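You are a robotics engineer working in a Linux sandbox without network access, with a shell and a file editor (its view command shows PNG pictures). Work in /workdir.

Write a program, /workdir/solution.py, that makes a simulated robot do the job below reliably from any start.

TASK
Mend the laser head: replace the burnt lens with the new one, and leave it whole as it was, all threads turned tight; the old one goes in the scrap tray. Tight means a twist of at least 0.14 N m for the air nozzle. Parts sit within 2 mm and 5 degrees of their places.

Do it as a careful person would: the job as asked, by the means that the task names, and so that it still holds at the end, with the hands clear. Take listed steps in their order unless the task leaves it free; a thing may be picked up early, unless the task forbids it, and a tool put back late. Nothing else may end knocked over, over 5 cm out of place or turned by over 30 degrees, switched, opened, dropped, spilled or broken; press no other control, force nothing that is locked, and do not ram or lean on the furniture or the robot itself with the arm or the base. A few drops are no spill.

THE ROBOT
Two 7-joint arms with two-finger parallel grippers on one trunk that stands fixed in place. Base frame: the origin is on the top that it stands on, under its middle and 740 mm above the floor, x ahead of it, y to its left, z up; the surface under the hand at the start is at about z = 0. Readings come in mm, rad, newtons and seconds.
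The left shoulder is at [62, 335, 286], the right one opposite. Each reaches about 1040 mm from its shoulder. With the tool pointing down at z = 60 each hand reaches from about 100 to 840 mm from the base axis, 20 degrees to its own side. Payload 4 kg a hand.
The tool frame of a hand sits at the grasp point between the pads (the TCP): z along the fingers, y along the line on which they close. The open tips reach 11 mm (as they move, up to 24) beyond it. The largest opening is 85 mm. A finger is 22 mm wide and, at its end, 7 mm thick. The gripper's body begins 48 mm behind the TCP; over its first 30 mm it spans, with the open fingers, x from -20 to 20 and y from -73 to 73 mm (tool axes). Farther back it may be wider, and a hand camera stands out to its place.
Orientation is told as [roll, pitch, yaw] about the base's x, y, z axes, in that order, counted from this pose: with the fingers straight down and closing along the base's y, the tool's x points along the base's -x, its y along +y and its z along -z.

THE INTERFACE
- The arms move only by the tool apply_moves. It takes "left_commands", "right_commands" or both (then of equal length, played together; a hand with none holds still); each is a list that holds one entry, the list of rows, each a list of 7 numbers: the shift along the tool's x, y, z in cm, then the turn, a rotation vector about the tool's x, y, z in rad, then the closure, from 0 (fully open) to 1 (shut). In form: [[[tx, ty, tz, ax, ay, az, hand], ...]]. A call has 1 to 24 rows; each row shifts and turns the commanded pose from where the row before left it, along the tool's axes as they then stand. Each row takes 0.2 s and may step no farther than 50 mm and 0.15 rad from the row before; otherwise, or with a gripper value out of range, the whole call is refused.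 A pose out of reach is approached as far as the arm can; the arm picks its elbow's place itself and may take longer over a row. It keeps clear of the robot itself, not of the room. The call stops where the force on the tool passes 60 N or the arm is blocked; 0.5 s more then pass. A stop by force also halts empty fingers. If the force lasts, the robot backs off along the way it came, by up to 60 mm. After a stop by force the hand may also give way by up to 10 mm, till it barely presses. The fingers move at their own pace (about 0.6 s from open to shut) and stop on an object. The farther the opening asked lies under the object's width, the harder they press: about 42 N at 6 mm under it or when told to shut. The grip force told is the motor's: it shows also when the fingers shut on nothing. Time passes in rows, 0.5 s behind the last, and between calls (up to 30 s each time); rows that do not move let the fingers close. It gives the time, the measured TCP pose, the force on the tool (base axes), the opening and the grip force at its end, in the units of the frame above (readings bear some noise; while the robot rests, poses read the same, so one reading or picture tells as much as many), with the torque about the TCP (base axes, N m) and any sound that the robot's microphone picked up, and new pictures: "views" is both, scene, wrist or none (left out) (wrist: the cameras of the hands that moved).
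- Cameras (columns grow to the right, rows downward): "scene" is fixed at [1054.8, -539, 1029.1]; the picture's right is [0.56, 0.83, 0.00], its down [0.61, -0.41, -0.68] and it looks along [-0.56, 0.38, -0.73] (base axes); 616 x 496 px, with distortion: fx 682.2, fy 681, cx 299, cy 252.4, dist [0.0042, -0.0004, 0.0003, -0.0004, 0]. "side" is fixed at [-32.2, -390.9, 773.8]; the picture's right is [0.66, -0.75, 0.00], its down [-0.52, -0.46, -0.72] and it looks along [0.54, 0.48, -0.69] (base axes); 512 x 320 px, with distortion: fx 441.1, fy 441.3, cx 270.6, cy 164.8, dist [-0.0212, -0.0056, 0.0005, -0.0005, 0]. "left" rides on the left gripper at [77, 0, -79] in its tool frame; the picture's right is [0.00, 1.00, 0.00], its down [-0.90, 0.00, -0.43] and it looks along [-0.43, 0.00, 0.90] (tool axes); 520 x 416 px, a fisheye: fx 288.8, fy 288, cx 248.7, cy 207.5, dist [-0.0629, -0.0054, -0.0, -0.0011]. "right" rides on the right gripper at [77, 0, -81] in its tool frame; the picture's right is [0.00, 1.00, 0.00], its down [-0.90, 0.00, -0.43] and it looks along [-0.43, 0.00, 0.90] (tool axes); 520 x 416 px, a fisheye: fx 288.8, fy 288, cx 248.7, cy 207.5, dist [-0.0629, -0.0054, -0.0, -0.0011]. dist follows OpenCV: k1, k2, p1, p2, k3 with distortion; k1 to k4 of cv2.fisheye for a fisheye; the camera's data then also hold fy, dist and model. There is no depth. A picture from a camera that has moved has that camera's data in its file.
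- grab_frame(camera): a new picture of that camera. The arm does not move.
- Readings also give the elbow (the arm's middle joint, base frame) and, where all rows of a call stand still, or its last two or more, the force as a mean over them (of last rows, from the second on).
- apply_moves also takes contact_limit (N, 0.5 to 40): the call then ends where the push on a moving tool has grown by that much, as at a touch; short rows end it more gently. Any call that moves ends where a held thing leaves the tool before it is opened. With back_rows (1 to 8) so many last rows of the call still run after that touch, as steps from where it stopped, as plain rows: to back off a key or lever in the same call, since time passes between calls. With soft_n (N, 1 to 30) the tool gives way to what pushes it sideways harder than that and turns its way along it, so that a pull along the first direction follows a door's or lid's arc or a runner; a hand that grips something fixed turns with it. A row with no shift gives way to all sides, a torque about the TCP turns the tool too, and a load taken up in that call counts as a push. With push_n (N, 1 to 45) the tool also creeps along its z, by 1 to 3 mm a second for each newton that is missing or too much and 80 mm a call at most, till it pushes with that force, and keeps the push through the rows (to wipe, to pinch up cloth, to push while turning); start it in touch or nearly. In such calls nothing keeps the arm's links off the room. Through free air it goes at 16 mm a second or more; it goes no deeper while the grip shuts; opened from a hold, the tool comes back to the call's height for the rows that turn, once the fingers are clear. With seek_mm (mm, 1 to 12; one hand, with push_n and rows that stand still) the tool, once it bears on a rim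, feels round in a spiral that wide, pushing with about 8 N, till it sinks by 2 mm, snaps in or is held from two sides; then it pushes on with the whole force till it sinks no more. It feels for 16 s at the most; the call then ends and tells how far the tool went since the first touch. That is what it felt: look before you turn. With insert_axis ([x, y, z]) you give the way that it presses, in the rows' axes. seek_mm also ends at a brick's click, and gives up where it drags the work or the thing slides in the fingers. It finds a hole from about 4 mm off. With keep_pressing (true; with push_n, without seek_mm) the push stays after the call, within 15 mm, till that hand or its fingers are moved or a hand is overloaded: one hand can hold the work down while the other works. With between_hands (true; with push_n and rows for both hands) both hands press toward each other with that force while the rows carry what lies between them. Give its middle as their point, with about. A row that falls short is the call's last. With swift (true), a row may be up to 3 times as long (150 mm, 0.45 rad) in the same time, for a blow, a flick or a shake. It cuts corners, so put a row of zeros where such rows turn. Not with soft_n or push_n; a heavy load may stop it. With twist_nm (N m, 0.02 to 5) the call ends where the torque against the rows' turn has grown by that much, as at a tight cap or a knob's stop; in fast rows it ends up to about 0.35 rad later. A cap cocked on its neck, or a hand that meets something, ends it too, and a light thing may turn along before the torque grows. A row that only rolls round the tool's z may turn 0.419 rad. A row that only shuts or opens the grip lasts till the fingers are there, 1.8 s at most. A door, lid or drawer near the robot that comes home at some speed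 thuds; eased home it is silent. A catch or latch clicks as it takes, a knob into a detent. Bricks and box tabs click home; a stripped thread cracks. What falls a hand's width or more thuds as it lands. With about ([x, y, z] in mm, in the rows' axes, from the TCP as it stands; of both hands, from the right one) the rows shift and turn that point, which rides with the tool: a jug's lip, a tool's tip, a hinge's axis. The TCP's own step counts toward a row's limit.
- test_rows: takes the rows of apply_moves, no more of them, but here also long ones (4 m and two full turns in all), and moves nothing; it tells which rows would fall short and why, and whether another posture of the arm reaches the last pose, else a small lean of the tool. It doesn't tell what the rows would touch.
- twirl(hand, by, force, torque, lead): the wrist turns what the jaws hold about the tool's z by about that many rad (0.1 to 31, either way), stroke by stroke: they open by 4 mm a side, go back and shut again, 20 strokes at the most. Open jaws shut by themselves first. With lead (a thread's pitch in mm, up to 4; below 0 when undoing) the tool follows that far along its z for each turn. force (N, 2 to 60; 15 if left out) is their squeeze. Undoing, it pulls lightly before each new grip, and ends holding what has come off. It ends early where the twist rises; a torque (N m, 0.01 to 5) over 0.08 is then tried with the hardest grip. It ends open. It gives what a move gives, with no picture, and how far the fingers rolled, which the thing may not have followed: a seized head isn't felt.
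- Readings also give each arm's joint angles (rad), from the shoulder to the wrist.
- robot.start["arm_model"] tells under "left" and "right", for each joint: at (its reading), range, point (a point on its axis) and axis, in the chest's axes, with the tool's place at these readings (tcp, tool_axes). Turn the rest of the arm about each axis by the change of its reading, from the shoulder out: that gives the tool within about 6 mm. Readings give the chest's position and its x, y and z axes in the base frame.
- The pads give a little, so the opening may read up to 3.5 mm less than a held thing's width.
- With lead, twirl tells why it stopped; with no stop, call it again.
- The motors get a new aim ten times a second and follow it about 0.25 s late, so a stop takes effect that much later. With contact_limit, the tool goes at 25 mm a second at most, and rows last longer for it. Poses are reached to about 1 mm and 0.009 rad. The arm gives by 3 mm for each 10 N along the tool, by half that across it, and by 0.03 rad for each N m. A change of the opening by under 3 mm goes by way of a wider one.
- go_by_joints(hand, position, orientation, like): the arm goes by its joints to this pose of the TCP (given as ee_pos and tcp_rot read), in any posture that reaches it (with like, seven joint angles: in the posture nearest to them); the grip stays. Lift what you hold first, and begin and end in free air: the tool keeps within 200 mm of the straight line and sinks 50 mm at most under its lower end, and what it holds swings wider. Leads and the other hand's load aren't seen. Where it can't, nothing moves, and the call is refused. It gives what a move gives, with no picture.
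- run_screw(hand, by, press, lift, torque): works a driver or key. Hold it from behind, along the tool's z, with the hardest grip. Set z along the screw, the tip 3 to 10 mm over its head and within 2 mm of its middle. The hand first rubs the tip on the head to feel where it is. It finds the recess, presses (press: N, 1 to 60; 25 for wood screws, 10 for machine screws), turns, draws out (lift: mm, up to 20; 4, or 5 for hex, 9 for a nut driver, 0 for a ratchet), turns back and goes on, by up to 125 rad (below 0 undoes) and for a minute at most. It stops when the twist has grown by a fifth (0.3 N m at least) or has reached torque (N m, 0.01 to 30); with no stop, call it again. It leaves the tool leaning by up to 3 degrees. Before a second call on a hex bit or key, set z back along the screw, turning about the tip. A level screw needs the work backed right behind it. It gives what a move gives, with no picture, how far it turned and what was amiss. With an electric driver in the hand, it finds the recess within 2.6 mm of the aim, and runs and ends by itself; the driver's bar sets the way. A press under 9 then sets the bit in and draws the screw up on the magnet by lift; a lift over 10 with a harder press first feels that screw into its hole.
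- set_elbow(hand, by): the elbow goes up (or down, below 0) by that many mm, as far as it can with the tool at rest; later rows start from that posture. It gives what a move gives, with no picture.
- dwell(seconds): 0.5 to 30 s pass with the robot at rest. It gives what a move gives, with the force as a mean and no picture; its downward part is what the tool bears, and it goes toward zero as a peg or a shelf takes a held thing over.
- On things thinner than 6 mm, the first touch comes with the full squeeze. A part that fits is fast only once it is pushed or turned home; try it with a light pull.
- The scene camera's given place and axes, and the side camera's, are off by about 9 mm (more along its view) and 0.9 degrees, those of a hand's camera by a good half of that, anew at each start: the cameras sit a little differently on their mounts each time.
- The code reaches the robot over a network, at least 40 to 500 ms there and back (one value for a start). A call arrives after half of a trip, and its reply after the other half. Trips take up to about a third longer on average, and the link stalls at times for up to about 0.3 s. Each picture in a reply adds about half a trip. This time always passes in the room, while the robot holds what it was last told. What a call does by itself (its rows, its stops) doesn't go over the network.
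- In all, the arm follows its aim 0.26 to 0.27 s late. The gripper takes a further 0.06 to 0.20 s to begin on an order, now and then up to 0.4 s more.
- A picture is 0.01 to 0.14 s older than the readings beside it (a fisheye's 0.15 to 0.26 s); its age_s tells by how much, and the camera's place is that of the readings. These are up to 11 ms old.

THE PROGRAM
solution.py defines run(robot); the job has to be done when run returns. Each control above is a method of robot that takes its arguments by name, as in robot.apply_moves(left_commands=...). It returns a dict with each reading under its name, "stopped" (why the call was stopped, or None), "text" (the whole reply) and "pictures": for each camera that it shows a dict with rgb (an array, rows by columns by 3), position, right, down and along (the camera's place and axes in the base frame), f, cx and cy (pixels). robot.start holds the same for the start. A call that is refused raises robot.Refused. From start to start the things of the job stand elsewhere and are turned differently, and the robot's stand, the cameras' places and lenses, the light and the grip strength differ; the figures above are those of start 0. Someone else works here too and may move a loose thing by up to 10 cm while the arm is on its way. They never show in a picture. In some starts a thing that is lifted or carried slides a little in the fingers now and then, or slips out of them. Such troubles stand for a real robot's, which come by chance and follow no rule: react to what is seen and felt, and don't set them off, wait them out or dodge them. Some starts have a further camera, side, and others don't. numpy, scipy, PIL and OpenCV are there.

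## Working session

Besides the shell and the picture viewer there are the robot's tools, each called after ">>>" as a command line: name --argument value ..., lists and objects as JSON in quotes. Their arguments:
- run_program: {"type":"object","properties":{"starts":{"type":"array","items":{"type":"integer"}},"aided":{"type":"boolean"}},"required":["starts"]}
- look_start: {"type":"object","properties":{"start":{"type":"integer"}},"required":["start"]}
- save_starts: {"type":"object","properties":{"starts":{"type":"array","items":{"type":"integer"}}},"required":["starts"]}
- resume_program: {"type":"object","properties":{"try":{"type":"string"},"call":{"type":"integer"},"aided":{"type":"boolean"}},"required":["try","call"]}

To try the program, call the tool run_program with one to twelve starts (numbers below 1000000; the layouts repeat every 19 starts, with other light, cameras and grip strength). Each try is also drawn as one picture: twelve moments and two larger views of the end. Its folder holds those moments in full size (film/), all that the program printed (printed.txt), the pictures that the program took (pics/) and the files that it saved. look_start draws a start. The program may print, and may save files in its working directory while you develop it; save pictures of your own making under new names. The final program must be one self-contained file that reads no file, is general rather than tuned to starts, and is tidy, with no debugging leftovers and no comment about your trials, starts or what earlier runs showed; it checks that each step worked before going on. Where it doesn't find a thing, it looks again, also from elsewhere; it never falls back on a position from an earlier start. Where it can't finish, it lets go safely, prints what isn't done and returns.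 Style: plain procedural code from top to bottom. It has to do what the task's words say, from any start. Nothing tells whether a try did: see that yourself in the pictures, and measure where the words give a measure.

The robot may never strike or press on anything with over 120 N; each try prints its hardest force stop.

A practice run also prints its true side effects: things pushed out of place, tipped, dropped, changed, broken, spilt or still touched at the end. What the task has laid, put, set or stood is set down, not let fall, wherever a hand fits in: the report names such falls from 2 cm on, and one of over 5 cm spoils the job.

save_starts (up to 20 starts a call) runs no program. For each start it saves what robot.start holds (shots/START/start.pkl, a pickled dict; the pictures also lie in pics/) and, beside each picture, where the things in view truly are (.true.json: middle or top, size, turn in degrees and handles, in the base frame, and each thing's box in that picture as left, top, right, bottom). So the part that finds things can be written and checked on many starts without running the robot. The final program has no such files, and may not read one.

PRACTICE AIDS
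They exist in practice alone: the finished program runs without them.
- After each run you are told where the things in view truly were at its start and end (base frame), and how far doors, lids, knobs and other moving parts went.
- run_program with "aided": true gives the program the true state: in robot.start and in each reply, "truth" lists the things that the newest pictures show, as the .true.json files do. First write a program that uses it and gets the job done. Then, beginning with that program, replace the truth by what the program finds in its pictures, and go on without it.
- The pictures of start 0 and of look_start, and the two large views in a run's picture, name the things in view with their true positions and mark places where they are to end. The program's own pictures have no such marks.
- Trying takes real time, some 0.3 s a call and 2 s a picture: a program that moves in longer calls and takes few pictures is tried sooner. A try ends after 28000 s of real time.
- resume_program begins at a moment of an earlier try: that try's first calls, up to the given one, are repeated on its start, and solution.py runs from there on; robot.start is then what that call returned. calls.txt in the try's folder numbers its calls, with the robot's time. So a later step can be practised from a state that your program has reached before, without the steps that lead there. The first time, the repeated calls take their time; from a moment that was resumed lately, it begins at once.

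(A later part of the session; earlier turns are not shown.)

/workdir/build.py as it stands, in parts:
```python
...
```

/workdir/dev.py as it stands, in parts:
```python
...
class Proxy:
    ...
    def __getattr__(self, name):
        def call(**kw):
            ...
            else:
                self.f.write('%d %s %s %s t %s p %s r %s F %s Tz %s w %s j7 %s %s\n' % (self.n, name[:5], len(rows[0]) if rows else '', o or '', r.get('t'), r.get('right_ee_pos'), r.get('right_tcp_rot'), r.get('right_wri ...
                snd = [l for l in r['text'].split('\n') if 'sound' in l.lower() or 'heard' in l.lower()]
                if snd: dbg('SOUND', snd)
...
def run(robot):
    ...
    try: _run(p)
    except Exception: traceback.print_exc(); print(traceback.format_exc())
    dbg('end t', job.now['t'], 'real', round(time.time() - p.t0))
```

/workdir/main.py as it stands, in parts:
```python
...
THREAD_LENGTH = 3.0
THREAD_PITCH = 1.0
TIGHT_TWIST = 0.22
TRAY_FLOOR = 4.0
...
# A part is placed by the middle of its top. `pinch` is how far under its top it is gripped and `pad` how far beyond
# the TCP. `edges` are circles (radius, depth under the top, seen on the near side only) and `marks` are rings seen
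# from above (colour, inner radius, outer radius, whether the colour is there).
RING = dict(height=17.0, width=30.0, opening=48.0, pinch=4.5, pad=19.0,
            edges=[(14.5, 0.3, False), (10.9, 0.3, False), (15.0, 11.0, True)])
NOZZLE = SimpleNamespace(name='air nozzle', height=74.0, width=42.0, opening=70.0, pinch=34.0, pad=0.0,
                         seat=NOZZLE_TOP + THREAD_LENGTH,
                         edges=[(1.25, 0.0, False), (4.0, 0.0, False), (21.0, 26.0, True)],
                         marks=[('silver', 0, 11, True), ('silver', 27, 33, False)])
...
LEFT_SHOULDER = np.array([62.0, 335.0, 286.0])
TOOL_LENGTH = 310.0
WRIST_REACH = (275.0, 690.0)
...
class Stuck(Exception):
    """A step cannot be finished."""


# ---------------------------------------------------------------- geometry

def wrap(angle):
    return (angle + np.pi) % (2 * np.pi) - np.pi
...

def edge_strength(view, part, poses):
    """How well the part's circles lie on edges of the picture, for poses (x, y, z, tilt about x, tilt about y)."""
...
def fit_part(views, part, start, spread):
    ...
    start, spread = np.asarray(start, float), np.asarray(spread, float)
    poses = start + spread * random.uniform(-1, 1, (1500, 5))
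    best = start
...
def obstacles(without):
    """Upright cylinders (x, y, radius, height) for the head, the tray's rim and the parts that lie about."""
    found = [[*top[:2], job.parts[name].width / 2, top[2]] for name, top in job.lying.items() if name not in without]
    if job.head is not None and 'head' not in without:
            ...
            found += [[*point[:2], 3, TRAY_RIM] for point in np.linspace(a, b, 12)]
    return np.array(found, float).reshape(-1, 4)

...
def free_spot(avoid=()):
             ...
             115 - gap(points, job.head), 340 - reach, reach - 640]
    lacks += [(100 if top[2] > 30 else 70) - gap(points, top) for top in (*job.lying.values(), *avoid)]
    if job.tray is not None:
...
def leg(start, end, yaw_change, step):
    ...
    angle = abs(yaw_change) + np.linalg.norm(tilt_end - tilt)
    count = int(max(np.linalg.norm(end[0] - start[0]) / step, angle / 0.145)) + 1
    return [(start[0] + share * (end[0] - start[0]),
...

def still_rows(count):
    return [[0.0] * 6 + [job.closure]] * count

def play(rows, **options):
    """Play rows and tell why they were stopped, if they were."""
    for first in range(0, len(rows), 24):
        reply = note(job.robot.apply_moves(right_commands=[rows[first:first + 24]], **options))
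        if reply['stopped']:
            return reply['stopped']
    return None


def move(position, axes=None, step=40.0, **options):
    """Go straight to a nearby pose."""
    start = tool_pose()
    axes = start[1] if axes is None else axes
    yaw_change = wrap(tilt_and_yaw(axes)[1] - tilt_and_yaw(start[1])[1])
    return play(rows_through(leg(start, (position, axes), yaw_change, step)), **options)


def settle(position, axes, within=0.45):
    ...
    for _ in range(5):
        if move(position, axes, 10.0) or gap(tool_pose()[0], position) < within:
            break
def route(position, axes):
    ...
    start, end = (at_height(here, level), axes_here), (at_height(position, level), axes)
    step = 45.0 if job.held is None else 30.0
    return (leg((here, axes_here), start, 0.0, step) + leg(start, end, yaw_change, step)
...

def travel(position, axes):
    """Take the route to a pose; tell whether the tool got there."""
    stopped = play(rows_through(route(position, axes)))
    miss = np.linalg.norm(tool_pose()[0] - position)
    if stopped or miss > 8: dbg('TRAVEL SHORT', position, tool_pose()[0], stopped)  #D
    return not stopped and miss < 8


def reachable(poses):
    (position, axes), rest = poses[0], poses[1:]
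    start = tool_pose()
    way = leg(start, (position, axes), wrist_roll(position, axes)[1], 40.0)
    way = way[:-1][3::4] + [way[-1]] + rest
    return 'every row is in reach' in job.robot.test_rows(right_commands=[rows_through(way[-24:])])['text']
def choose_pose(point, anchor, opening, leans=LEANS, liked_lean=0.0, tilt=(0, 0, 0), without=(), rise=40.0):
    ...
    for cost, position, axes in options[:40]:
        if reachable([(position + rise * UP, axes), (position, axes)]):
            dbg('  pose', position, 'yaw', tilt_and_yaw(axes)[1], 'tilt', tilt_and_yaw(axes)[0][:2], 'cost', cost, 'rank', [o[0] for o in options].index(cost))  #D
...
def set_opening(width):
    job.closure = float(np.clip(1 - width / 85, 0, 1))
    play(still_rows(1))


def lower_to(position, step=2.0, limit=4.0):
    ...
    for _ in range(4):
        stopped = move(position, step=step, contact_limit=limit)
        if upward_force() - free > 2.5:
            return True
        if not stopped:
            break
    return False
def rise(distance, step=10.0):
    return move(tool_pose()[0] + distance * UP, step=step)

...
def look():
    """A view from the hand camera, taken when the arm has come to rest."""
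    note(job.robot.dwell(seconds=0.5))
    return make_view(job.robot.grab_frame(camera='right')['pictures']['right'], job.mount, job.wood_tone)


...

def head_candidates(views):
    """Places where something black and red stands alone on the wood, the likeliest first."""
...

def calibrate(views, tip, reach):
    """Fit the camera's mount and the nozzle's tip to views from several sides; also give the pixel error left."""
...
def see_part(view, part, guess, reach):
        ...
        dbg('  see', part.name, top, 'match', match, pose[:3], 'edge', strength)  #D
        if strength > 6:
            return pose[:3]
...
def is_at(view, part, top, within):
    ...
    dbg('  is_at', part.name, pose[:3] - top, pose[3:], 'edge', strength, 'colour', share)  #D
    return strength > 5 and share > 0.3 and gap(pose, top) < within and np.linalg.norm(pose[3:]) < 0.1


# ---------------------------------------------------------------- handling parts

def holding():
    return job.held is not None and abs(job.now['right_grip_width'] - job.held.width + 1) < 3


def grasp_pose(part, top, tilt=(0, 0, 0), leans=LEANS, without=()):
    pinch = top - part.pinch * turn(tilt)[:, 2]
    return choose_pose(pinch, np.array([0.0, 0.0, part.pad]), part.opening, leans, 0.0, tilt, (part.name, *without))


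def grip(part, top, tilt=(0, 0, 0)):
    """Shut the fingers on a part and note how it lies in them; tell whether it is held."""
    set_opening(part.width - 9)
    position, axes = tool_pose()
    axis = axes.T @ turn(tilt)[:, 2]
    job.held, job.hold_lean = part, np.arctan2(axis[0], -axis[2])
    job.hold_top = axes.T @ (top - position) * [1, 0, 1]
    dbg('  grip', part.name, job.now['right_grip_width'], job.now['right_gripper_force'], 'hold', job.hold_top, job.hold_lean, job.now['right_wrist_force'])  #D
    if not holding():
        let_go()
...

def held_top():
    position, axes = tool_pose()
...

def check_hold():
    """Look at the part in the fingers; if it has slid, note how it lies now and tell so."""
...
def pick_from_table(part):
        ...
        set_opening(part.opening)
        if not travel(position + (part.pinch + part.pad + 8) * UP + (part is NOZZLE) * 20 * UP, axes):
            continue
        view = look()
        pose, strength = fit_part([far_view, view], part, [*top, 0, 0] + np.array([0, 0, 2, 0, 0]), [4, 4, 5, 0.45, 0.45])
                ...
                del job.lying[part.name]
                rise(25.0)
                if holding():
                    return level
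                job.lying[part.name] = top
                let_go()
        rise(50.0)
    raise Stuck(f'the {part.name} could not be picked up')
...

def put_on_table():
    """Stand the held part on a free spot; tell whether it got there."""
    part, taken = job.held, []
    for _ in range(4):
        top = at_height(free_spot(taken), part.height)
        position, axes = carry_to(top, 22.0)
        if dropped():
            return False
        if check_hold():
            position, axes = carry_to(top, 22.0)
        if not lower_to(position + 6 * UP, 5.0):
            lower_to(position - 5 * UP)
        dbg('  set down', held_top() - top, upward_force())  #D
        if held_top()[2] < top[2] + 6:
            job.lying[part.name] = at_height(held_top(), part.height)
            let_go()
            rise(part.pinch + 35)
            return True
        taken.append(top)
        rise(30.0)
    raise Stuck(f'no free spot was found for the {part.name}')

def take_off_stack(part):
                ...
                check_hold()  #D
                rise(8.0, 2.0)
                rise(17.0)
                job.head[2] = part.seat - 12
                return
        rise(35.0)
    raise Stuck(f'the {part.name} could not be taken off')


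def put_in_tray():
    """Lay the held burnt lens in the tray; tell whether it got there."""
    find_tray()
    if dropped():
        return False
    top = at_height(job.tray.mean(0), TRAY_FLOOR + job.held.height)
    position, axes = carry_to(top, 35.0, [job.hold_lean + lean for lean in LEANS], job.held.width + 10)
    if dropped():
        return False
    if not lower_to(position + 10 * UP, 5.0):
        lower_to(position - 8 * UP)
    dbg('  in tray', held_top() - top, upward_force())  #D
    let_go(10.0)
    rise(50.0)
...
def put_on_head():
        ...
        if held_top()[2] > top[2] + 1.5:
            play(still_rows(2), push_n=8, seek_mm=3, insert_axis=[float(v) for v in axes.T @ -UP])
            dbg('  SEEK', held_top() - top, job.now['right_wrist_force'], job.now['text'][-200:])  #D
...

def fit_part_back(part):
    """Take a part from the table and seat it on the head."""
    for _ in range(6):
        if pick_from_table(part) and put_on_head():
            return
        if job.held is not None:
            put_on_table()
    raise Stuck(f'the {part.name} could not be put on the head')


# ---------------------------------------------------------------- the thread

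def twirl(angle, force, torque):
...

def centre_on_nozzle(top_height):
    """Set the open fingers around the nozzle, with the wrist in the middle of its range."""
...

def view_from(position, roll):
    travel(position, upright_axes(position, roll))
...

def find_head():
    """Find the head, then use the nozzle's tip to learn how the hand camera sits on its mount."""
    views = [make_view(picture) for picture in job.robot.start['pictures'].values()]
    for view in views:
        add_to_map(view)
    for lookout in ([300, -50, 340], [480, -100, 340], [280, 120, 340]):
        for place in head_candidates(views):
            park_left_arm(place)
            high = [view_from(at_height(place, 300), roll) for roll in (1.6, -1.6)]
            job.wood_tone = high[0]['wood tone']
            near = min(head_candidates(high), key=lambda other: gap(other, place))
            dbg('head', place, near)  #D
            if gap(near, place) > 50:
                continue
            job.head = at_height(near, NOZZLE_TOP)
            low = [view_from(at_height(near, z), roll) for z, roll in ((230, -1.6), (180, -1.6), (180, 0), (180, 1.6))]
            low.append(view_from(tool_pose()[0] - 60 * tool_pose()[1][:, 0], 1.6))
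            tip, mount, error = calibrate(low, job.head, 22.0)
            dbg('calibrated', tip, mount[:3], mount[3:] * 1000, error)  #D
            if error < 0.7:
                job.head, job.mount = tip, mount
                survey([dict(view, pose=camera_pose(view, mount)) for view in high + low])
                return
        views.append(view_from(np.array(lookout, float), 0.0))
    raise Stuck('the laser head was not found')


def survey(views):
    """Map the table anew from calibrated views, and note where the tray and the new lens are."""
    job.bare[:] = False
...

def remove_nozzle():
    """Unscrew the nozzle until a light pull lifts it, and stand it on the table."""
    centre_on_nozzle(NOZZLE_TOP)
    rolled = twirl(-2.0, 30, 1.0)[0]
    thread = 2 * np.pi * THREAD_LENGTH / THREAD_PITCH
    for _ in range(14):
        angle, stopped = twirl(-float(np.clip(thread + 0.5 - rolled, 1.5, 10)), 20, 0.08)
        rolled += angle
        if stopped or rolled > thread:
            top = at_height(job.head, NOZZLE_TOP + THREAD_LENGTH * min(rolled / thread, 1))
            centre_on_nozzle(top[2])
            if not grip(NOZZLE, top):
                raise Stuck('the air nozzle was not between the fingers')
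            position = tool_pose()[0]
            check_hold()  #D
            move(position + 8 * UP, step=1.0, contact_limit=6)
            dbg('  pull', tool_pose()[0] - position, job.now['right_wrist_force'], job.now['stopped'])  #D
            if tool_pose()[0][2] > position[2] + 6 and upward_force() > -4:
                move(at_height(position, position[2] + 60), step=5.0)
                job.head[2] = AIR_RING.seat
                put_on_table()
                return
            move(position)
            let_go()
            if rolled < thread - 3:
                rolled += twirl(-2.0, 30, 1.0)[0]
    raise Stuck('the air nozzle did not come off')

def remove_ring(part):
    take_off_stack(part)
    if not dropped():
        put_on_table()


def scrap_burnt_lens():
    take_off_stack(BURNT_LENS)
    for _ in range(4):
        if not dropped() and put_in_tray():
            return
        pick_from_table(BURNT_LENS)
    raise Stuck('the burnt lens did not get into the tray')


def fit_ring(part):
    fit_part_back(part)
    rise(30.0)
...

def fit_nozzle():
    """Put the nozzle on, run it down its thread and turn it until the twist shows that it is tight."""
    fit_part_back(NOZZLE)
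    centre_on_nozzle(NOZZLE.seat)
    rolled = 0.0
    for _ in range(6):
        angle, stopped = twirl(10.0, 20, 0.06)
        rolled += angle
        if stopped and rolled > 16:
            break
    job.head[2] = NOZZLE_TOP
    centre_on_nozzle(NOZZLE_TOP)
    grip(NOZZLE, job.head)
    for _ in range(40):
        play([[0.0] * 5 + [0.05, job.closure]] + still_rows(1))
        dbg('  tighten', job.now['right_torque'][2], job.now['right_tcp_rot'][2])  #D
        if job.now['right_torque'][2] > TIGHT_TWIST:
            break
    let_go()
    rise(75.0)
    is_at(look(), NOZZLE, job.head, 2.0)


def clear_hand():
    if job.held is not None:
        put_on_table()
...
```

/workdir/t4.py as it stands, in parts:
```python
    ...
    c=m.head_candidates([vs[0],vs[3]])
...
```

```bash
cd /workdir; cat > ed.py <<'E'
def sub(a,b,f='main.py'):
    s=open(f).read(); assert s.count(a)==1,(s.count(a),a[:70]); open(f,'w').write(s.replace(a,b))
def fn(name,b,f='main.py'):
    s=open(f).read(); i=s.index('\ndef '+name+'(')+1
    j=s.find('\n\n\n',i); j=len(s) if j<0 else j
    open(f,'w').write(s[:i]+b.strip('\n')+s[j:] if b.strip() else s[:i]+s[j+3:])
E
python - <<'E'
from ed import *
sub('''`edges` are circles (radius, depth under the top, seen on the near side only) and `marks` are rings seen
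# from above (colour, inner radius, outer radius, whether the colour is there).''','''`edges` are circles (radius, depth under the top, upward slope of the surface's normal there), `bore` is the
# radius of a dark hole in the top, and `marks` are rings seen from above (colour, inner radius, outer radius, whether
# the colour is there).''')
sub("edges=[(14.5, 0.3, False), (10.9, 0.3, False), (15.0, 11.0, True)])","bore=None,\n            edges=[(14.5, 0.3, 9.0), (10.9, 0.3, 9.0), (15.0, 11.0, 0.0)])")
sub("""seat=NOZZLE_TOP + THREAD_LENGTH,
                         edges=[(1.25, 0.0, False), (4.0, 0.0, False), (21.0, 26.0, True)],""","""seat=NOZZLE_TOP + THREAD_LENGTH, bore=1.25, edges=[(4.0, 0.0, 9.0), (21.0, 26.0, 0.65)],""")
fn('edge_strength','''
def contrast_across(view, ring):
    """The colour gradient across rings of points, positive where the outside is lighter."""
    pixels = project(view, ring)
    along = np.roll(pixels, 1, 1) - np.roll(pixels, -1, 1)
    along /= np.linalg.norm(along, axis=-1, keepdims=True) + 1e-9
    return read_pixels(view['dx'], pixels) * along[..., 1:] - read_pixels(view['dy'], pixels) * along[..., :1]


def edge_strength(view, part, poses):
    """How well the part's circles lie on edges of the picture, for poses (x, y, z, tilt about x, tilt about y)."""
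    axes = turn(np.pad(poses[:, 3:], ((0, 0), (0, 1))))
    tops, spokes = poses[:, None, :3], circle(36) @ axes.transpose(0, 2, 1)
    total = 0.0
    for radius, depth, slope in part.edges:
        ring = tops - depth * axes[:, None, :, 2] + radius * spokes
        shown = np.sum((spokes[0] + slope * axes[0, :, 2]) * (view['pose'][0] - ring[0]), -1) > 0
        strength = np.log1p(np.linalg.norm(contrast_across(view, ring), axis=-1))
        total = total + strength @ shown / max(shown.sum(), 24)
    if part.bore:
        lighter = contrast_across(view, tops + part.bore * spokes[:, ::2]).mean(-1)
        total = total + 2 * np.log1p(np.maximum(lighter.mean(1) - lighter.std(1), 0))
    return total
''')
sub("(1500, 5)","(4000, 5)")
fn('head_candidates','''
def head_likeness(views, middle, reach):
    """A grid of places and how much each looks like something black and red that stands alone on the wood."""
    points = square(middle, reach + 92, 4.0)
    wood = np.max([sample(view, view['wood'], points) for view in views], 0)
    score = ring_share(wood, 72, 90, 4.0) ** 2 * (1.2 - ring_share(wood, 0, 30, 4.0))
    for colour, height, most, least in (('dark', 25, 0.5, 0.0), ('red', 50, 0.2, 0.1)):
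        shares = [ring_share(sample(view, view[colour], points + height * UP), 0, 30, 4.0) for view in views]
        score = score * (least + np.sqrt(np.minimum(shares, most)).mean(0))
    return points, score * (gap(points, middle) <= reach)
''')
fn('calibrate','''
def calibrate(views, tip):
    """Fit the nozzle's tip and the camera's mount to views from several sides; also give the pixel error left."""
    for reach in (24.0, 4.0):
        seen = [project(view, fit_part([view], NOZZLE, [*tip, 0, 0], [reach, reach, 0, 0, 0])[0][:3]) for view in views]

        def errors(values):
            point = at_height(values, tip[2])
            pixels = [project(dict(view, pose=camera_pose(view, values[2:])), point) for view in views]
            return np.concatenate([np.ravel(np.subtract(pixels, seen)) / 0.2, values[2:5] / 5, values[5:] / 0.009])

        fit = optimize.least_squares(errors, [*tip[:2], *np.zeros(6)], loss='soft_l1', x_scale=[1] * 5 + [0.003] * 3)
        tip = at_height(fit.x, tip[2])
        views = [dict(view, pose=camera_pose(view, fit.x[2:])) for view in views]
    dbg('  residuals', fit.fun[:-6] * 0.2)  #D
    return tip, fit.x[2:], 0.2 * np.sqrt(np.mean(fit.fun ** 2))
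''')
fn('find_head','''
def find_head():
    """Find the head, then use the nozzle's tip to learn how the hand camera sits on its mount."""
    views = [make_view(picture) for picture in job.robot.start['pictures'].values()]
    refuted = []
    for lookout in ([300, -50, 340], [480, -100, 340], [280, 120, 340], [400, -250, 340]):
        for view in views:
            add_to_map(view)
        points, score = head_likeness(views, MAP_MIDDLE, 420)
        for place in refuted:
            score[gap(points, place) < 60] *= 0.3
        place = best_cell(points, score)[0]
        park_left_arm(place)
        high = [view_from(place + 300 * UP, roll) for roll in (1.6, -1.6)]
        job.wood_tone = high[0]['wood tone']
        job.head = at_height(best_cell(*head_likeness(high, place, 44))[0], NOZZLE_TOP)
        dbg('head', place, job.head)  #D
        low = [view_from(at_height(job.head, z), roll, shift) for z, roll, shift in
               ((240, -1.6, 40), (178, -1.6, 0), (178, 0, 50), (178, 0, 0), (178, 1.6, 0), (178, 1.6, 60), (250, 1.6, 0))]
        tip, mount, error = calibrate(low, job.head)
        dbg('calibrated', tip, mount[:3], mount[3:] * 1000, error)  #D
        if error < 0.7:
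            job.head, job.mount = tip, mount
            survey([dict(view, pose=camera_pose(view, mount)) for view in high + low])
            return
        refuted.append(place)
        views += [high[0], view_from(np.array(lookout, float), 0.0)]
    raise Stuck('the laser head was not found')
''')
fn('view_from','''
def view_from(position, roll, shift=0.0):
    """A view with the tool upright at a position, or shifted so that the camera comes nearer to being over it."""
    axes = upright_axes(position, roll)
    travel(position - shift * axes[:, 0], axes)
    return look()
''')
sub("if strength > 6:","if strength > 4:")
sub("return strength > 5 and","return strength > 3.5 and")
s=open('t4.py').read()
s=s.replace("m.head_candidates([m.make_view(p) for p in st['pictures'].values()])","m.best_cell(*m.head_likeness([m.make_view(p) for p in st['pictures'].values()],m.MAP_MIDDLE,420))").replace("m.head_candidates([vs[0],vs[3]])","m.best_cell(*m.head_likeness([vs[0],vs[3]],c0[0],44))").replace("(3,4,6,7,8)],m.at_height(c[0],139),22.)","(3,4,5,6,7,8,1)],m.at_height(c[0],139))")
open('t4.py','w').write(s)
E
python t4.py
```

```text
0 15.0 6.0 [-1.01  0.34] [-2.35 -0.2   1.16] 0.21 lens [-0.07 -0.29] tray [585. -65.] 2.5
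1 1.0 1.0 [0.13 0.5 ] [ 0.92 -0.27  3.51] 0.23 lens [-0.65  0.68] tray [186. -35.] 1.9
2 9.0 2.0 [0.42 0.18] [-1.22 -3.85  2.24] 0.64 lens [ 0.15 -0.14] tray [287. -85.] 2.4
3 11.0 2.0 [0.37 0.45] [6.42 0.31 7.31] 0.24 lens [ 3.87 -4.49] tray [235. -86.] 2.7
4 18.0 8.0 [-0.19 -0.05] [-4.3   3.72 12.85] 0.19 lens [ 1.81 -0.49] tray [587. -66.] 2.4
5 17.0 3.0 [0.4  1.61] [ 3.27 -4.05  3.92] 0.92 lens [2.54 1.59] tray [ 186. -133.] 2.4
6 9.0 5.0 [-0.3   0.76] [-0.19  2.5  -0.24] 0.18 lens [-1.05 -1.18] tray [ 134. -170.] 2.3
7 5.0 4.0 [-0.6   1.63] [ 2.34 -1.58  3.41] 1.38 lens [-1.64  0.88] tray [254. -18.] 2.6
8 9.0 5.0 [-0.2   0.23] [ 5.09  0.11 -1.37] 0.7 lens [ 2.8  -0.88] tray [130.  79.] 2.4
9 12.0 4.0 [-0.01  0.47] [ -0.23  -5.22 -12.86] 0.25 lens [-0.72  0.1 ] tray [ 184. -137.] 2.4
10 2.0 2.0 [0.09 0.14] [ -0.28  -2.85 -10.45] 0.46 lens [ 0.87 -2.58] tray [235. -86.] 3.0
11 9.0 12.0 [-0.17  0.33] [6.47 8.05 4.41] 0.16 lens [2.83 2.36] tray [ 736. -114.] 2.4
12 16.0 3.0 [-0.99  0.34] [ 1.35  5.54 -9.13] 0.48 lens [0.74 1.  ] tray [ 839. -112.] 2.5
13 6.0 3.0 [-0.44  0.43] [ 4.58 -3.63 -0.78] 0.17 lens [1.55 0.04] tray [ 735. -114.] 2.4
14 6.0 2.0 [0.26 0.27] [ 5.58 -0.38  8.1 ] 0.23 lens [ 1.91 -2.2 ] tray [287. -52.] 2.7
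15 14.0 1.0 [-0.25 -0.22] [ 1.    3.75 -5.84] 0.37 lens [ 1.79 -0.36] tray [ 735. -113.] 2.8
16 5.0 5.0 [-0.42  0.01] [ 1.89  2.42 -1.16] 0.55 lens [ 3.08 -1.4 ] tray [698. -68.] 2.6
17 10.0 2.0 [0.11 0.54] [ 2.98  0.21 -6.3 ] 0.24 lens [0.08 1.02] tray [223. -50.] 2.8
18 5.0 3.0 [0.4 0.4] [-1.55 -2.73  7.69] 0.21 lens [6.02 3.9 ] tray [ 128. -165.] 2.9
```

```bash
cd /workdir; python build.py dev
```

```text
(no output)
```

>>> run_program --starts '[7]' --aided true

```text
start 7: the program ran to its end; ended at 19 s after 4 calls; force stops 0; side effects: none; picture: runs/018_start7/film.png
truly, at the start (base frame, mm): new lens middle [381.0, 208.0, 9.0], turned 123.0 degrees; air nozzle middle [287.0, 228.0, 102.0], turned -96.0 degrees; head scrap top [253.0, -19.0, 4.0], turned -36.0 degrees; leaflet middle [546.0, 248.0, 133.0], turned -96.0 degrees; scrap tray middle [253.0, -19.0, 11.0], turned -36.0 degrees
truly, at the end (base frame, mm): new lens middle [381.0, 208.0, 9.0], turned 123.0 degrees; air nozzle middle [287.0, 228.0, 102.0], turned -96.0 degrees; head scrap top [253.0, -19.0, 4.0], turned -36.0 degrees; leaflet middle [546.0, 248.0, 133.0], turned -96.0 degrees; scrap tray middle [253.0, -19.0, 11.0], turned -36.0 degrees
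   0 == find the laser head t 0.000 real 0
   1 left [324.4, 500.7, 449.9] [62.3, 339.7, 706.6] None
Traceback (most recent call last):
  File "solution.py", line 1049, in run
    try: _run(p)
         ~~~~^^^
  File "solution.py", line 991, in run
    step()
    ~~~~^^
  File "solution.py", line 862, in find_head
    high = [view_from(place + 300 * UP, roll) for roll in (1.6, -1.6)]
            ~~~~~~~~~^^^^^^^^^^^^^^^^^^^^^^^^
  File "solution.py", line 847, in view_from
    return look()
  File "solution.py", line 473, in look
    return make_view(job.robot.grab_frame(camera='right')['pictures']['right'], job.mount, job.wood_tone)
                     ~~~~~~~~~~~~~~~~~~~~^^^^^^^^^^^^^^^^
  File "solution.py", line 1036, in call
    T = {t['name']: (t['centre'], t.get('tilt')) for t in r.get('truth', [])}
                     ~^^^^^^^^^^
KeyError: 'centre'
Traceback (most recent call last):
  File "solution.py", line 1049, in run
    try: _run(p)
         ~~~~^^^
  File "solution.py", line 991, in run
    step()
    ~~~~^^
  File "solution.py", line 862, in find_head
    high = [view_from(place + 300 * UP, roll) for roll in (1.6, -1.6)]
            ~~~~~~~~~^^^^^^^^^^^^^^^^^^^^^^^^
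  File "solution.py", line 847, in view_from
    return look()
  File "solution.py", line 473, in look
    return make_view(job.robot.grab_frame(camera='right')['pictures']['right'], job.mount, job.wood_tone)
                     ~~~~~~~~~~~~~~~~~~~~^^^^^^^^^^^^^^^^
  File "solution.py", line 1036, in call
    T = {t['name']: (t['centre'], t.get('tilt')) for t in r.get('truth', [])}
                     ~^^^^^^^^^^
KeyError: 'centre'

   4 end t 18.700 real 11
```

```bash
cd /workdir; wc -l main.py; grep -c '^def ' main.py; grep '^def ' main.py | sort | uniq -d; sed -i "s/(t\['centre'\], t.get('tilt'))/(t.get('centre'), t.get('tilt'))/; s/traceback.print_exc(); print/print/" dev.py; python build.py dev
```

```text
997 main.py
85
```

>>> run_program --starts '[7]' --aided true

```text
start 7: the program ran to its end; ended at 234 s after 84 calls; force stops 0; side effects: none; picture: runs/019_start7/film.png
truly, at the start (base frame, mm): new lens middle [381.0, 208.0, 9.0], turned 123.0 degrees; air nozzle middle [287.0, 228.0, 102.0], turned -96.0 degrees; head scrap top [253.0, -19.0, 4.0], turned -36.0 degrees; leaflet middle [546.0, 248.0, 133.0], turned -96.0 degrees; scrap tray middle [253.0, -19.0, 11.0], turned -36.0 degrees
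truly, at the end (base frame, mm): new lens middle [381.0, 208.0, 9.0], turned 123.0 degrees; spacer ring middle [287.0, 228.0, 91.0], turned -96.0 degrees; air ring middle [287.0, 228.0, 103.0], turned -96.0 degrees; air nozzle middle [174.0, 226.0, 37.0], turned 0.0 degrees; burnt lens middle [287.0, 228.0, 79.0], turned -96.0 degrees; head scrap top [253.0, -19.0, 4.0], turned -36.0 degrees; scrap tray middle [253.0, -19.0, 11.0], turned -36.0 degrees; leaflet middle [546.0, 248.0, 133.0], turned -96.0 degrees
   0 == find the laser head t 0.000 real 0
   1 left [323.9, 500.2, 450.0] [61.3, 339.7, 706.6] None
   8 head [284. 224.   0.] [284. 228. 139.]
  29   residuals [-0.07  0.03  0.18 -0.13 -0.05  0.02 -0.07 -0.09 -0.1   0.24  0.1  -0.03  0.05  0.02]
  29 calibrated [287.09 228.96 139.  ] [ 1.46 -2.89  6.16] [-10.71  -2.49   6.08] 0.124
  29   tray [252.39  -9.74] [ 86.92 108.99] 54.162 7620.000
  29   see new lens [381.09 208.96  17.  ] match 0.985 [381.25 208.83  17.  ] edge 8.548
  29 == take the air nozzle off t 48.800 real 46
  40   twirl -2.000 -2.007 None [286.6 228.7 105.4] 60.800 1.876
  41   twirl -10.000 -10.001 None [286.9 228.5 107.7] 60.800 2.285
  42   twirl -7.342 -7.348 None [287.1 229.2 110. ] 60.800 0.408
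  47   grip air nozzle 41.300 22.700 hold [ -0.31  -0.   -34.7 ] 0.000 [0.3, -0.1, 0.7]
  49   hold air nozzle expected [ -0.31  -0.   -34.7 ] 0.000 diff [ 0.15 -0.42 -0.22] 0.007 -0.003 edge 11.073
  50   pull [-0.1 -0.1  7.9] [0.8, 0.3, -1.9] None
  54   pose [171.73 228.16  39.3 ] yaw -0.524 tilt [ 0. -0.] cost -19.342 rank 2
  55 TRAVEL SHORT [171.73 228.16  61.3 ] [185.8 228.3 166.3] None
  57   hold air nozzle expected [ -0.31  -0.   -34.7 ] 0.000 diff [ 0.25 -0.28 -0.46] 0.021 -0.027 edge 12.963
  60   set down [ 1.75 -1.71  2.3 ] -0.800
  62 == take the air ring off t 219.600 real 200
  63   pose [287.09 228.96 125.5 ] yaw -0.698 tilt [ 0. -0.] cost -19.988 rank 0
  65 TRAVEL SHORT [287.09 228.96 160.5 ] [173.2 225.9 103.7] None
  67   is_at air ring [ 5.   -4.21  0.  ] [0.2  0.16] edge 4.645 colour 0.228
  68   pose [287.09 228.96 125.5 ] yaw -0.698 tilt [ 0. -0.] cost -19.988 rank 0
  70 TRAVEL SHORT [287.09 228.96 160.5 ] [173.2 225.9 103.7] None
  72   is_at air ring [ 5.   -4.33  0.  ] [0.2  0.19] edge 4.858 colour 0.223
  73   pose [287.09 228.96 125.5 ] yaw -0.698 tilt [ 0. -0.] cost -19.988 rank 0
  75 TRAVEL SHORT [287.09 228.96 160.5 ] [173.1 225.9 103.7] None
  77   is_at air ring [ 4.99 -4.35  0.  ] [0.2  0.19] edge 4.743 colour 0.222
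  78   pose [287.09 228.96 125.5 ] yaw -0.698 tilt [ 0. -0.] cost -19.988 rank 0
  80 TRAVEL SHORT [287.09 228.96 160.5 ] [173.2 225.9 103.7] None
  82   is_at air ring [ 5.   -4.31  0.  ] [0.2  0.19] edge 5.043 colour 0.223
Stopped: the air ring could not be taken off. Not done: take the air ring off; take the spacer off; put the burnt lens in the scrap tray; fit the new lens; fit the spacer; fit the air ring; screw the air nozzle on tight
  84 end t 234.300 real 216
```

```bash
cd /workdir; sed -n 50,66p runs/019_start7/trace.txt | cut -c1-260; ls runs/019_start7 runs/019_start7/film
```

```text
50 apply 9 {'contact_limit': 6} t 192.4 p [287.3, 229.1, 115.2] r [-0.005, 0.002, -1.84] F [0.8, 0.3, -1.9] Tz 0.01 w 41.3 j7 0.049 
51 apply 11  t 195.2 p [287.9, 229.1, 167.0] r [-0.005, 0.002, -1.84] F [0.3, -0.2, -1.1] Tz 0.01 w 41.3 j7 0.056 
52 test right hand would fall short: row 2, 3 (row 2: the arm would meet the robot's body; short by 5.0 mm and 0.035 rad; no clear posture reaches the last po
53 test right hand would fall short: row 3 (row 3: the arm would meet the robot's body; short by 21.0 mm and 0.017 rad; no clear posture reaches the last pose
54 test every row is in reach
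55 apply 15  t 198.3 p [185.8, 228.3, 166.3] r [0.0, -0.002, -0.681] F [-0.7, 0.1, -1.5] Tz 0.05 w 41.3 j7 0.895 
56 dwell  {'seconds': 0.5} t 199.4 p [186.0, 228.3, 166.2] r [0.0, -0.002, -0.681] F [0.4, 0.4, -1.3] Tz -0.02 w 41.3 j7 0.894 
57 pic {'spacer ring': ([287.0, 228.0, 91.0], 0), 'air ring': ([287.0, 228.0, 103.0], 0), 'air nozzle': ([186.0, 228.0, 164.0], 0), 'burnt lens': ([287.0, 228.0, 79.0], 0)}
58 apply 24 {'contact_limit': 4.0} t 204.6 p [173.4, 227.4, 66.7] r [0.0, -0.002, -0.674] F [-0.4, -0.4, -1.3] Tz 0.01 w 41.3 j7 0.834 
59 apply 1 {'contact_limit': 4.0} t 209.0 p [172.9, 226.3, 62.4] r [0.0, -0.002, -0.674] F [0.1, -0.1, -1.3] Tz -0.01 w 41.3 j7 0.321 
60 apply 15 {'contact_limit': 4.0} t 212.6 p [173.6, 226.5, 41.6] r [0.002, -0.002, -0.674] F [-0.7, -0.3, -0.8] Tz 0.0 w 41.3 j7 0.286 
61 apply 1  t 213.8 p [173.5, 226.5, 41.8] r [0.002, 0.0, -0.674] F [0.4, -0.4, 0.0] Tz 0.03 w 70.6 j7 0.286 
62 apply 7  t 219.6 p [173.2, 226.0, 103.8] r [0.002, 0.0, -0.674] F [1.1, 0.0, -0.5] Tz -0.01 w 70.6 j7 1.028 
63 test every row is in reach
64 apply 1  t 220.9 p [173.2, 225.9, 103.7] r [0.002, 0.0, -0.674] F [-0.2, 0.3, -0.4] Tz 0.0 w 48.2 j7 1.028 
65 apply 6  t 221.7 p [173.2, 225.9, 103.7] r [0.002, 0.0, -0.674] F [0.1, -0.4, 0.1] Tz 0.0 w 48.2 j7 1.028 
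66 dwell  {'seconds': 0.5} t 222.8 p [173.2, 225.9, 103.7] r [0.002, 0.0, -0.674] F [0.2, -0.2, -0.3] Tz 0.03 w 48.2 j7 1.028 
runs/019_start7:
calls.txt
film
film.png
map.png
pics
printed.txt
solution.py
state_000.pkl
state_029.pkl
state_062.pkl
trace.txt

runs/019_start7/film:
00_0s.png
01_15s.png
02_31s.png
03_36s.png
04_48s.png
05_56s.png
06_75s.png
07_131s.png
08_195s.png
09_209s.png
10_233s.png
11_234s.png
```

View /workdir/runs/019_start7/film.png

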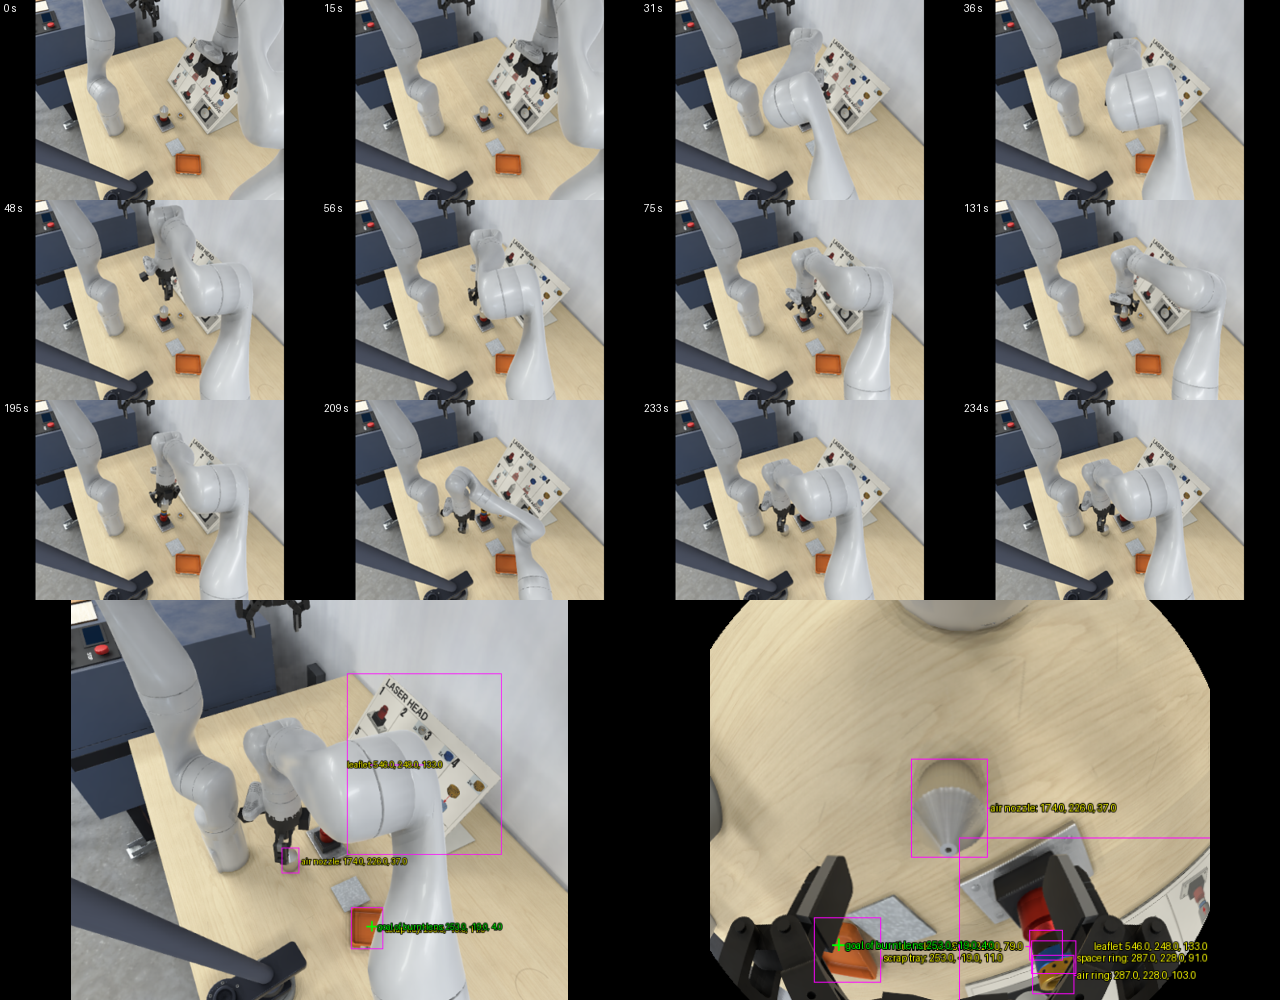

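```bash
cd /workdir; python - <<'E'
from ed import *
sub("TOOL_LENGTH = 310.0","ROBOT_COLUMNS = [[62.0, 335.0, 80.0, 900.0], [62.0, -335.0, 60.0, 900.0], [0.0, 0.0, 50.0, 900.0]]\nTOOL_LENGTH = 310.0")
sub('''    """A step cannot be finished."""
''','''    """A step cannot be finished."""


class Slipped(Exception):
    """The held part has left the fingers."""
''')
sub('''for the head, the tray's rim and the parts that lie about."""
    found = [[''','''for the robot, the head, the tray's rim and the loose parts."""
    found = ROBOT_COLUMNS + [[''')
sub("np.array(found, float).reshape(-1, 4)","np.array(found)")
sub("""    lacks += [(100 if""","""    lacks += [column[2] + 150 - gap(points, column) for column in ROBOT_COLUMNS]
    lacks += [(100 if""")
sub("angle / 0.145","angle / 0.135")
fn('still_rows','''
def holding():
    return job.held is not None and abs(job.now['right_grip_width'] - job.held.width + 1) < 3


def held_top():
    position, axes = tool_pose()
    return position + axes @ job.hold_top


def check_held():
    """Raise Slipped if the held part is gone; it is then to be looked for under the hand."""
    if job.held is not None and not holding():
        dbg('SLIPPED', job.held.name, tool_pose()[0], job.now['right_grip_width'])  #D
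        job.lying[job.held.name] = at_height(held_top(), job.held.height)
        job.held = None
        raise Slipped()
''')
s=open('main.py').read(); i=s.index("def holding():",s.index("handling parts")); j=s.index("def grasp_pose"); s=s[:i]+s[j:]
i=s.index("def held_top():",s.index("handling parts")); j=s.index("def check_hold"); s=s[:i]+s[j:]; open('main.py','w').write(s)
fn('play','''
def play(rows, **options):
    """Play rows and tell why they were stopped, if they were."""
    reply = note(job.robot.apply_moves(right_commands=[rows], **options))
    check_held()
    return reply['stopped']


def follow(poses, **options):
    """Go through poses; tell whether the tool came to the last one without a stop."""
    for first in range(0, len(poses), 24):
        batch = poses[first:first + 24]
        if play(rows_through(batch), **options) or np.linalg.norm(tool_pose()[0] - batch[-1][0]) > 7:
            return False
    return True
''')
sub("return play(rows_through(leg(start, (position, axes), yaw_change, step)), **options)","return follow(leg(start, (position, axes), yaw_change, step), **options)")
sub("if move(position, axes, 10.0) or gap","if not move(position, axes, 10.0) or gap")
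sub("step = 45.0 if job.held is None else 30.0","step = 40.0 if job.held is None else 30.0")
fn('travel','''
def travel(position, axes):
    """Take the route to a pose; if the arm falls short, back up the way it came and try once more."""
    for _ in range(2):
        way = route(position, axes)
        if follow(way):
            return
        dbg('TRAVEL SHORT', position, tool_pose()[0], job.now['stopped'])  #D
        passed = int(np.argmin([np.linalg.norm(pose[0] - tool_pose()[0]) for pose in way]))
        move(way[max(passed - 3, 0)][0] + 20 * UP)
        note(job.robot.set_elbow(hand='right', by=150))
    raise Stuck('the arm did not get where it should')
''')
fn('reachable','''
def reachable(position, axes, rise):
    """Whether the arm can take the route to `rise` above a pose, and go down to it."""
    way = route(position + rise * UP, axes)
    way = way[::-1][::len(way) // 22 + 1][::-1] + [(position, axes)]
    return 'every row is in reach' in job.robot.test_rows(right_commands=[rows_through(way)])['text']
''')
sub("reachable([(position + rise * UP, axes), (position, axes)])","reachable(position, axes, rise)")
sub("    play(still_rows(1))\n","    play([[0.0] * 6 + [job.closure]])\n")
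sub('''        stopped = move(position, step=step, contact_limit=limit)
        if upward_force() - free > 2.5:
            return True
        if not stopped:
            break''','''        arrived = move(position, step=step, contact_limit=limit)
        if upward_force() - free > 2.5:
            return True
        if arrived:
            break''')
sub("    return move(tool_pose()[0] + distance * UP, step=step)","    move(tool_pose()[0] + distance * UP, step=step)")
sub('''    note(job.robot.dwell(seconds=0.5))
''','''    note(job.robot.dwell(seconds=0.5))
    check_held()
''')
sub('''        if not travel(position + (part.pinch + part.pad + 8) * UP + (part is NOZZLE) * 20 * UP, axes):
            continue
''','''        travel(position + (part.pinch + part.pad + (28 if part is NOZZLE else 8)) * UP, axes)
''')
sub('''                rise(25.0)
                if holding():
                    return level
                job.lying[part.name] = top
                let_go()
''','''                rise(25.0)
                return level
''')
fn('dropped','')
fn('put_on_table','''
def put_on_table():
    """Stand the held part on a free spot."""
    part, taken = job.held, []
    for _ in range(4):
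        top = at_height(free_spot(taken), part.height)
        position, axes = carry_to(top, 22.0)
        if check_hold():
            position, axes = carry_to(top, 22.0)
        if not lower_to(position + 6 * UP, 5.0):
            lower_to(position - 6 * UP)
        dbg('  set down', held_top() - top, upward_force())  #D
        if held_top()[2] < top[2] + 6:
            job.lying[part.name] = at_height(held_top(), part.height)
            let_go()
            rise(part.pinch + 35)
            return
        taken.append(top)
        rise(30.0)
    raise Stuck(f'no free spot was found for the {part.name}')
''')
sub('''                rise(8.0, 2.0)
                rise(17.0)
                job.head[2] = part.seat - 12
''','''                job.head[2] = part.seat - 12
                rise(8.0, 2.0)
                rise(17.0)
''')
fn('put_in_tray','''
def put_in_tray():
    """Lay the held burnt lens in the tray."""
    find_tray()
    top = at_height(job.tray.mean(0), TRAY_FLOOR + job.held.height)
    position, axes = carry_to(top, 35.0, [job.hold_lean + lean for lean in LEANS], job.held.width + 10)
    check_hold()  #D
    if not lower_to(position + 10 * UP, 5.0):
        lower_to(position - 8 * UP)
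    dbg('  in tray', held_top() - top, upward_force())  #D
    let_go(10.0)
    rise(50.0)
''')
sub('''    if dropped():
        return False
    if check_hold():
        position, axes = carry_to(top, depth + 18''','''    if check_hold():
        position, axes = carry_to(top, depth + 18''')
sub("play(still_rows(2), push_n=8","play([[0.0] * 6 + [job.closure]] * 2, push_n=8")
fn('fit_part_back','''
def fit_part_back(part):
    """Take a part from the table and seat it on the head."""
    for _ in range(6):
        try:
            if pick_from_table(part) and put_on_head():
                return
            put_on_table()
        except Slipped:
            continue
    raise Stuck(f'the {part.name} could not be put on the head')
''')
fn('twirl','')
fn('centre_on_nozzle','''
def roll(angle, step, **options):
    """Turn the tool about its own axis, clockwise from above; give the angle turned and whether it was stopped."""
    yaw = tilt_and_yaw(tool_pose()[1])[1]
    count = int(abs(angle) / step) + 1
    turned, stopped = 0.0, None
    for first in range(0, count, 24):
        rows = min(count - first, 24)
        stopped = play([[0.0] * 5 + [angle / count, job.closure]] * rows, **options)
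        before, yaw = yaw, tilt_and_yaw(tool_pose()[1])[1]
        turned += wrap(before - yaw - np.sign(angle) * 2.5) + np.sign(angle) * 2.5
        if stopped:
            break
    dbg('  roll', angle, turned, stopped, job.now['right_torque'][2], tool_pose()[0], job.now['right_wrist_force'], 'j7', job.now['right_joint angles'][6], job.now['right_elbow'])  #D
    return turned, bool(stopped)


def grip_nozzle(top_height, wrist):
    """Grip the nozzle on the head anew, with the last joint near `wrist`."""
    top = at_height(job.head, top_height)
    position = top - NOZZLE.pinch * UP
    job.held = None
    set_opening(NOZZLE.opening)
    if np.linalg.norm(tool_pose()[0] - position) > 12:
        axes = upright_axes(position, wrist)
        travel(top + 35 * UP, axes)
        settle(top + 25 * UP, axes, 1.0)
        if lower_to(position, 8.0, 8.0):
            raise Stuck('the fingers did not get around the air nozzle')
    else:
        roll(job.now['right_joint angles'][6] - wrist, 0.4)
    settle(position, tool_axes(tilt_and_yaw(tool_pose()[1])[1]), 0.6)
    if not grip(NOZZLE, top):
        raise Stuck('the air nozzle was not between the fingers')


def comes_off():
    """Pull lightly at the nozzle; tell whether it rose freely."""
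    position, free = tool_pose()[0], upward_force()
    move(position + 8 * UP, step=1.0, contact_limit=6)
    dbg('  pull', tool_pose()[0] - position, job.now['right_wrist_force'], job.now['stopped'])  #D
    if tool_pose()[0][2] > position[2] + 6 and upward_force() > free - 4:
        return True
    move(position + (tool_pose()[0][2] - position[2] + (upward_force() - free) / 3) * UP * 0)
    return False
''')
sub("    move(position + (tool_pose()[0][2] - position[2] + (upward_force() - free) / 3) * UP * 0)\n","    move(position)\n")
fn('remove_nozzle','''
def remove_nozzle():
    """Unscrew the nozzle until a light pull lifts it, and stand it on the table."""
    undone = 0.0
    for _ in range(16):
        grip_nozzle(NOZZLE_TOP + THREAD_LENGTH * min(undone / THREAD_ANGLE, 1), -STROKE / 2)
        left = THREAD_ANGLE + 0.4 - undone
        if undone < 1:
            undone -= roll(-0.6, 0.1)[0]
            turned, stopped = roll(0.6 - STROKE, 0.4)
        elif left > STROKE + 0.5:
            turned, stopped = roll(-STROKE, 0.4, twist_nm=0.15)
        else:
            turned, stopped = roll(-np.clip(left, 1.5, STROKE), 0.15, twist_nm=0.12)
        undone -= turned
        if (stopped or undone > THREAD_ANGLE) and comes_off():
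            job.hold_top = np.array([0.0, 0.0, -NOZZLE.pinch])
            job.head[2] = AIR_RING.seat
            try:
                rise(52.0, 5.0)
                put_on_table()
            except Slipped:
                pass
            return
    raise Stuck('the air nozzle did not come off')
''')
sub("THREAD_PITCH = 1.0\n","THREAD_ANGLE = 6 * np.pi\nSTROKE = 3.4\n")
fn('remove_ring','''
def remove_ring(part):
    try:
        take_off_stack(part)
        put_on_table()
    except Slipped:
        pass
''')
fn('scrap_burnt_lens','''
def scrap_burnt_lens():
    for attempt in range(4):
        try:
            (pick_from_table if attempt else take_off_stack)(BURNT_LENS)
            put_in_tray()
            return
        except Slipped:
            continue
    raise Stuck('the burnt lens did not get into the tray')
''')
fn('fit_nozzle','''
def fit_nozzle():
    """Put the nozzle on, run it down its thread and turn it until the twist shows that it is tight."""
    fit_part_back(NOZZLE)
    done = 0.0
    for _ in range(12):
        grip_nozzle(NOZZLE.seat - THREAD_LENGTH * min(done / THREAD_ANGLE, 1), STROKE / 2)
        left = THREAD_ANGLE - 1.5 - done
        if left > 0.5:
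            turned, stopped = roll(min(left, STROKE), 0.4, twist_nm=0.1)
        else:
            turned, stopped = roll(STROKE - 1, 0.1, twist_nm=0.1)
        done += turned
        if stopped:
            break
    dbg('done', done)  #D
    job.head[2] = NOZZLE_TOP
    for _ in range(40):
        if job.now['right_torque'][2] > TIGHT_TWIST:
            break
        roll(0.04, 0.05)
    let_go()
    rise(75.0)
    is_at(look(), NOZZLE, job.head, 2.0)
''')
sub("j7 %s %s\\n'","j7 %s el %s %s\\n'",'dev.py'); sub("[0] * 7)[6], r.get('stopped')","[0] * 7)[6], r.get('right_elbow', [0] * 3)[2], r.get('stopped')",'dev.py')
E
python build.py dev
```

```text
(no output)
```

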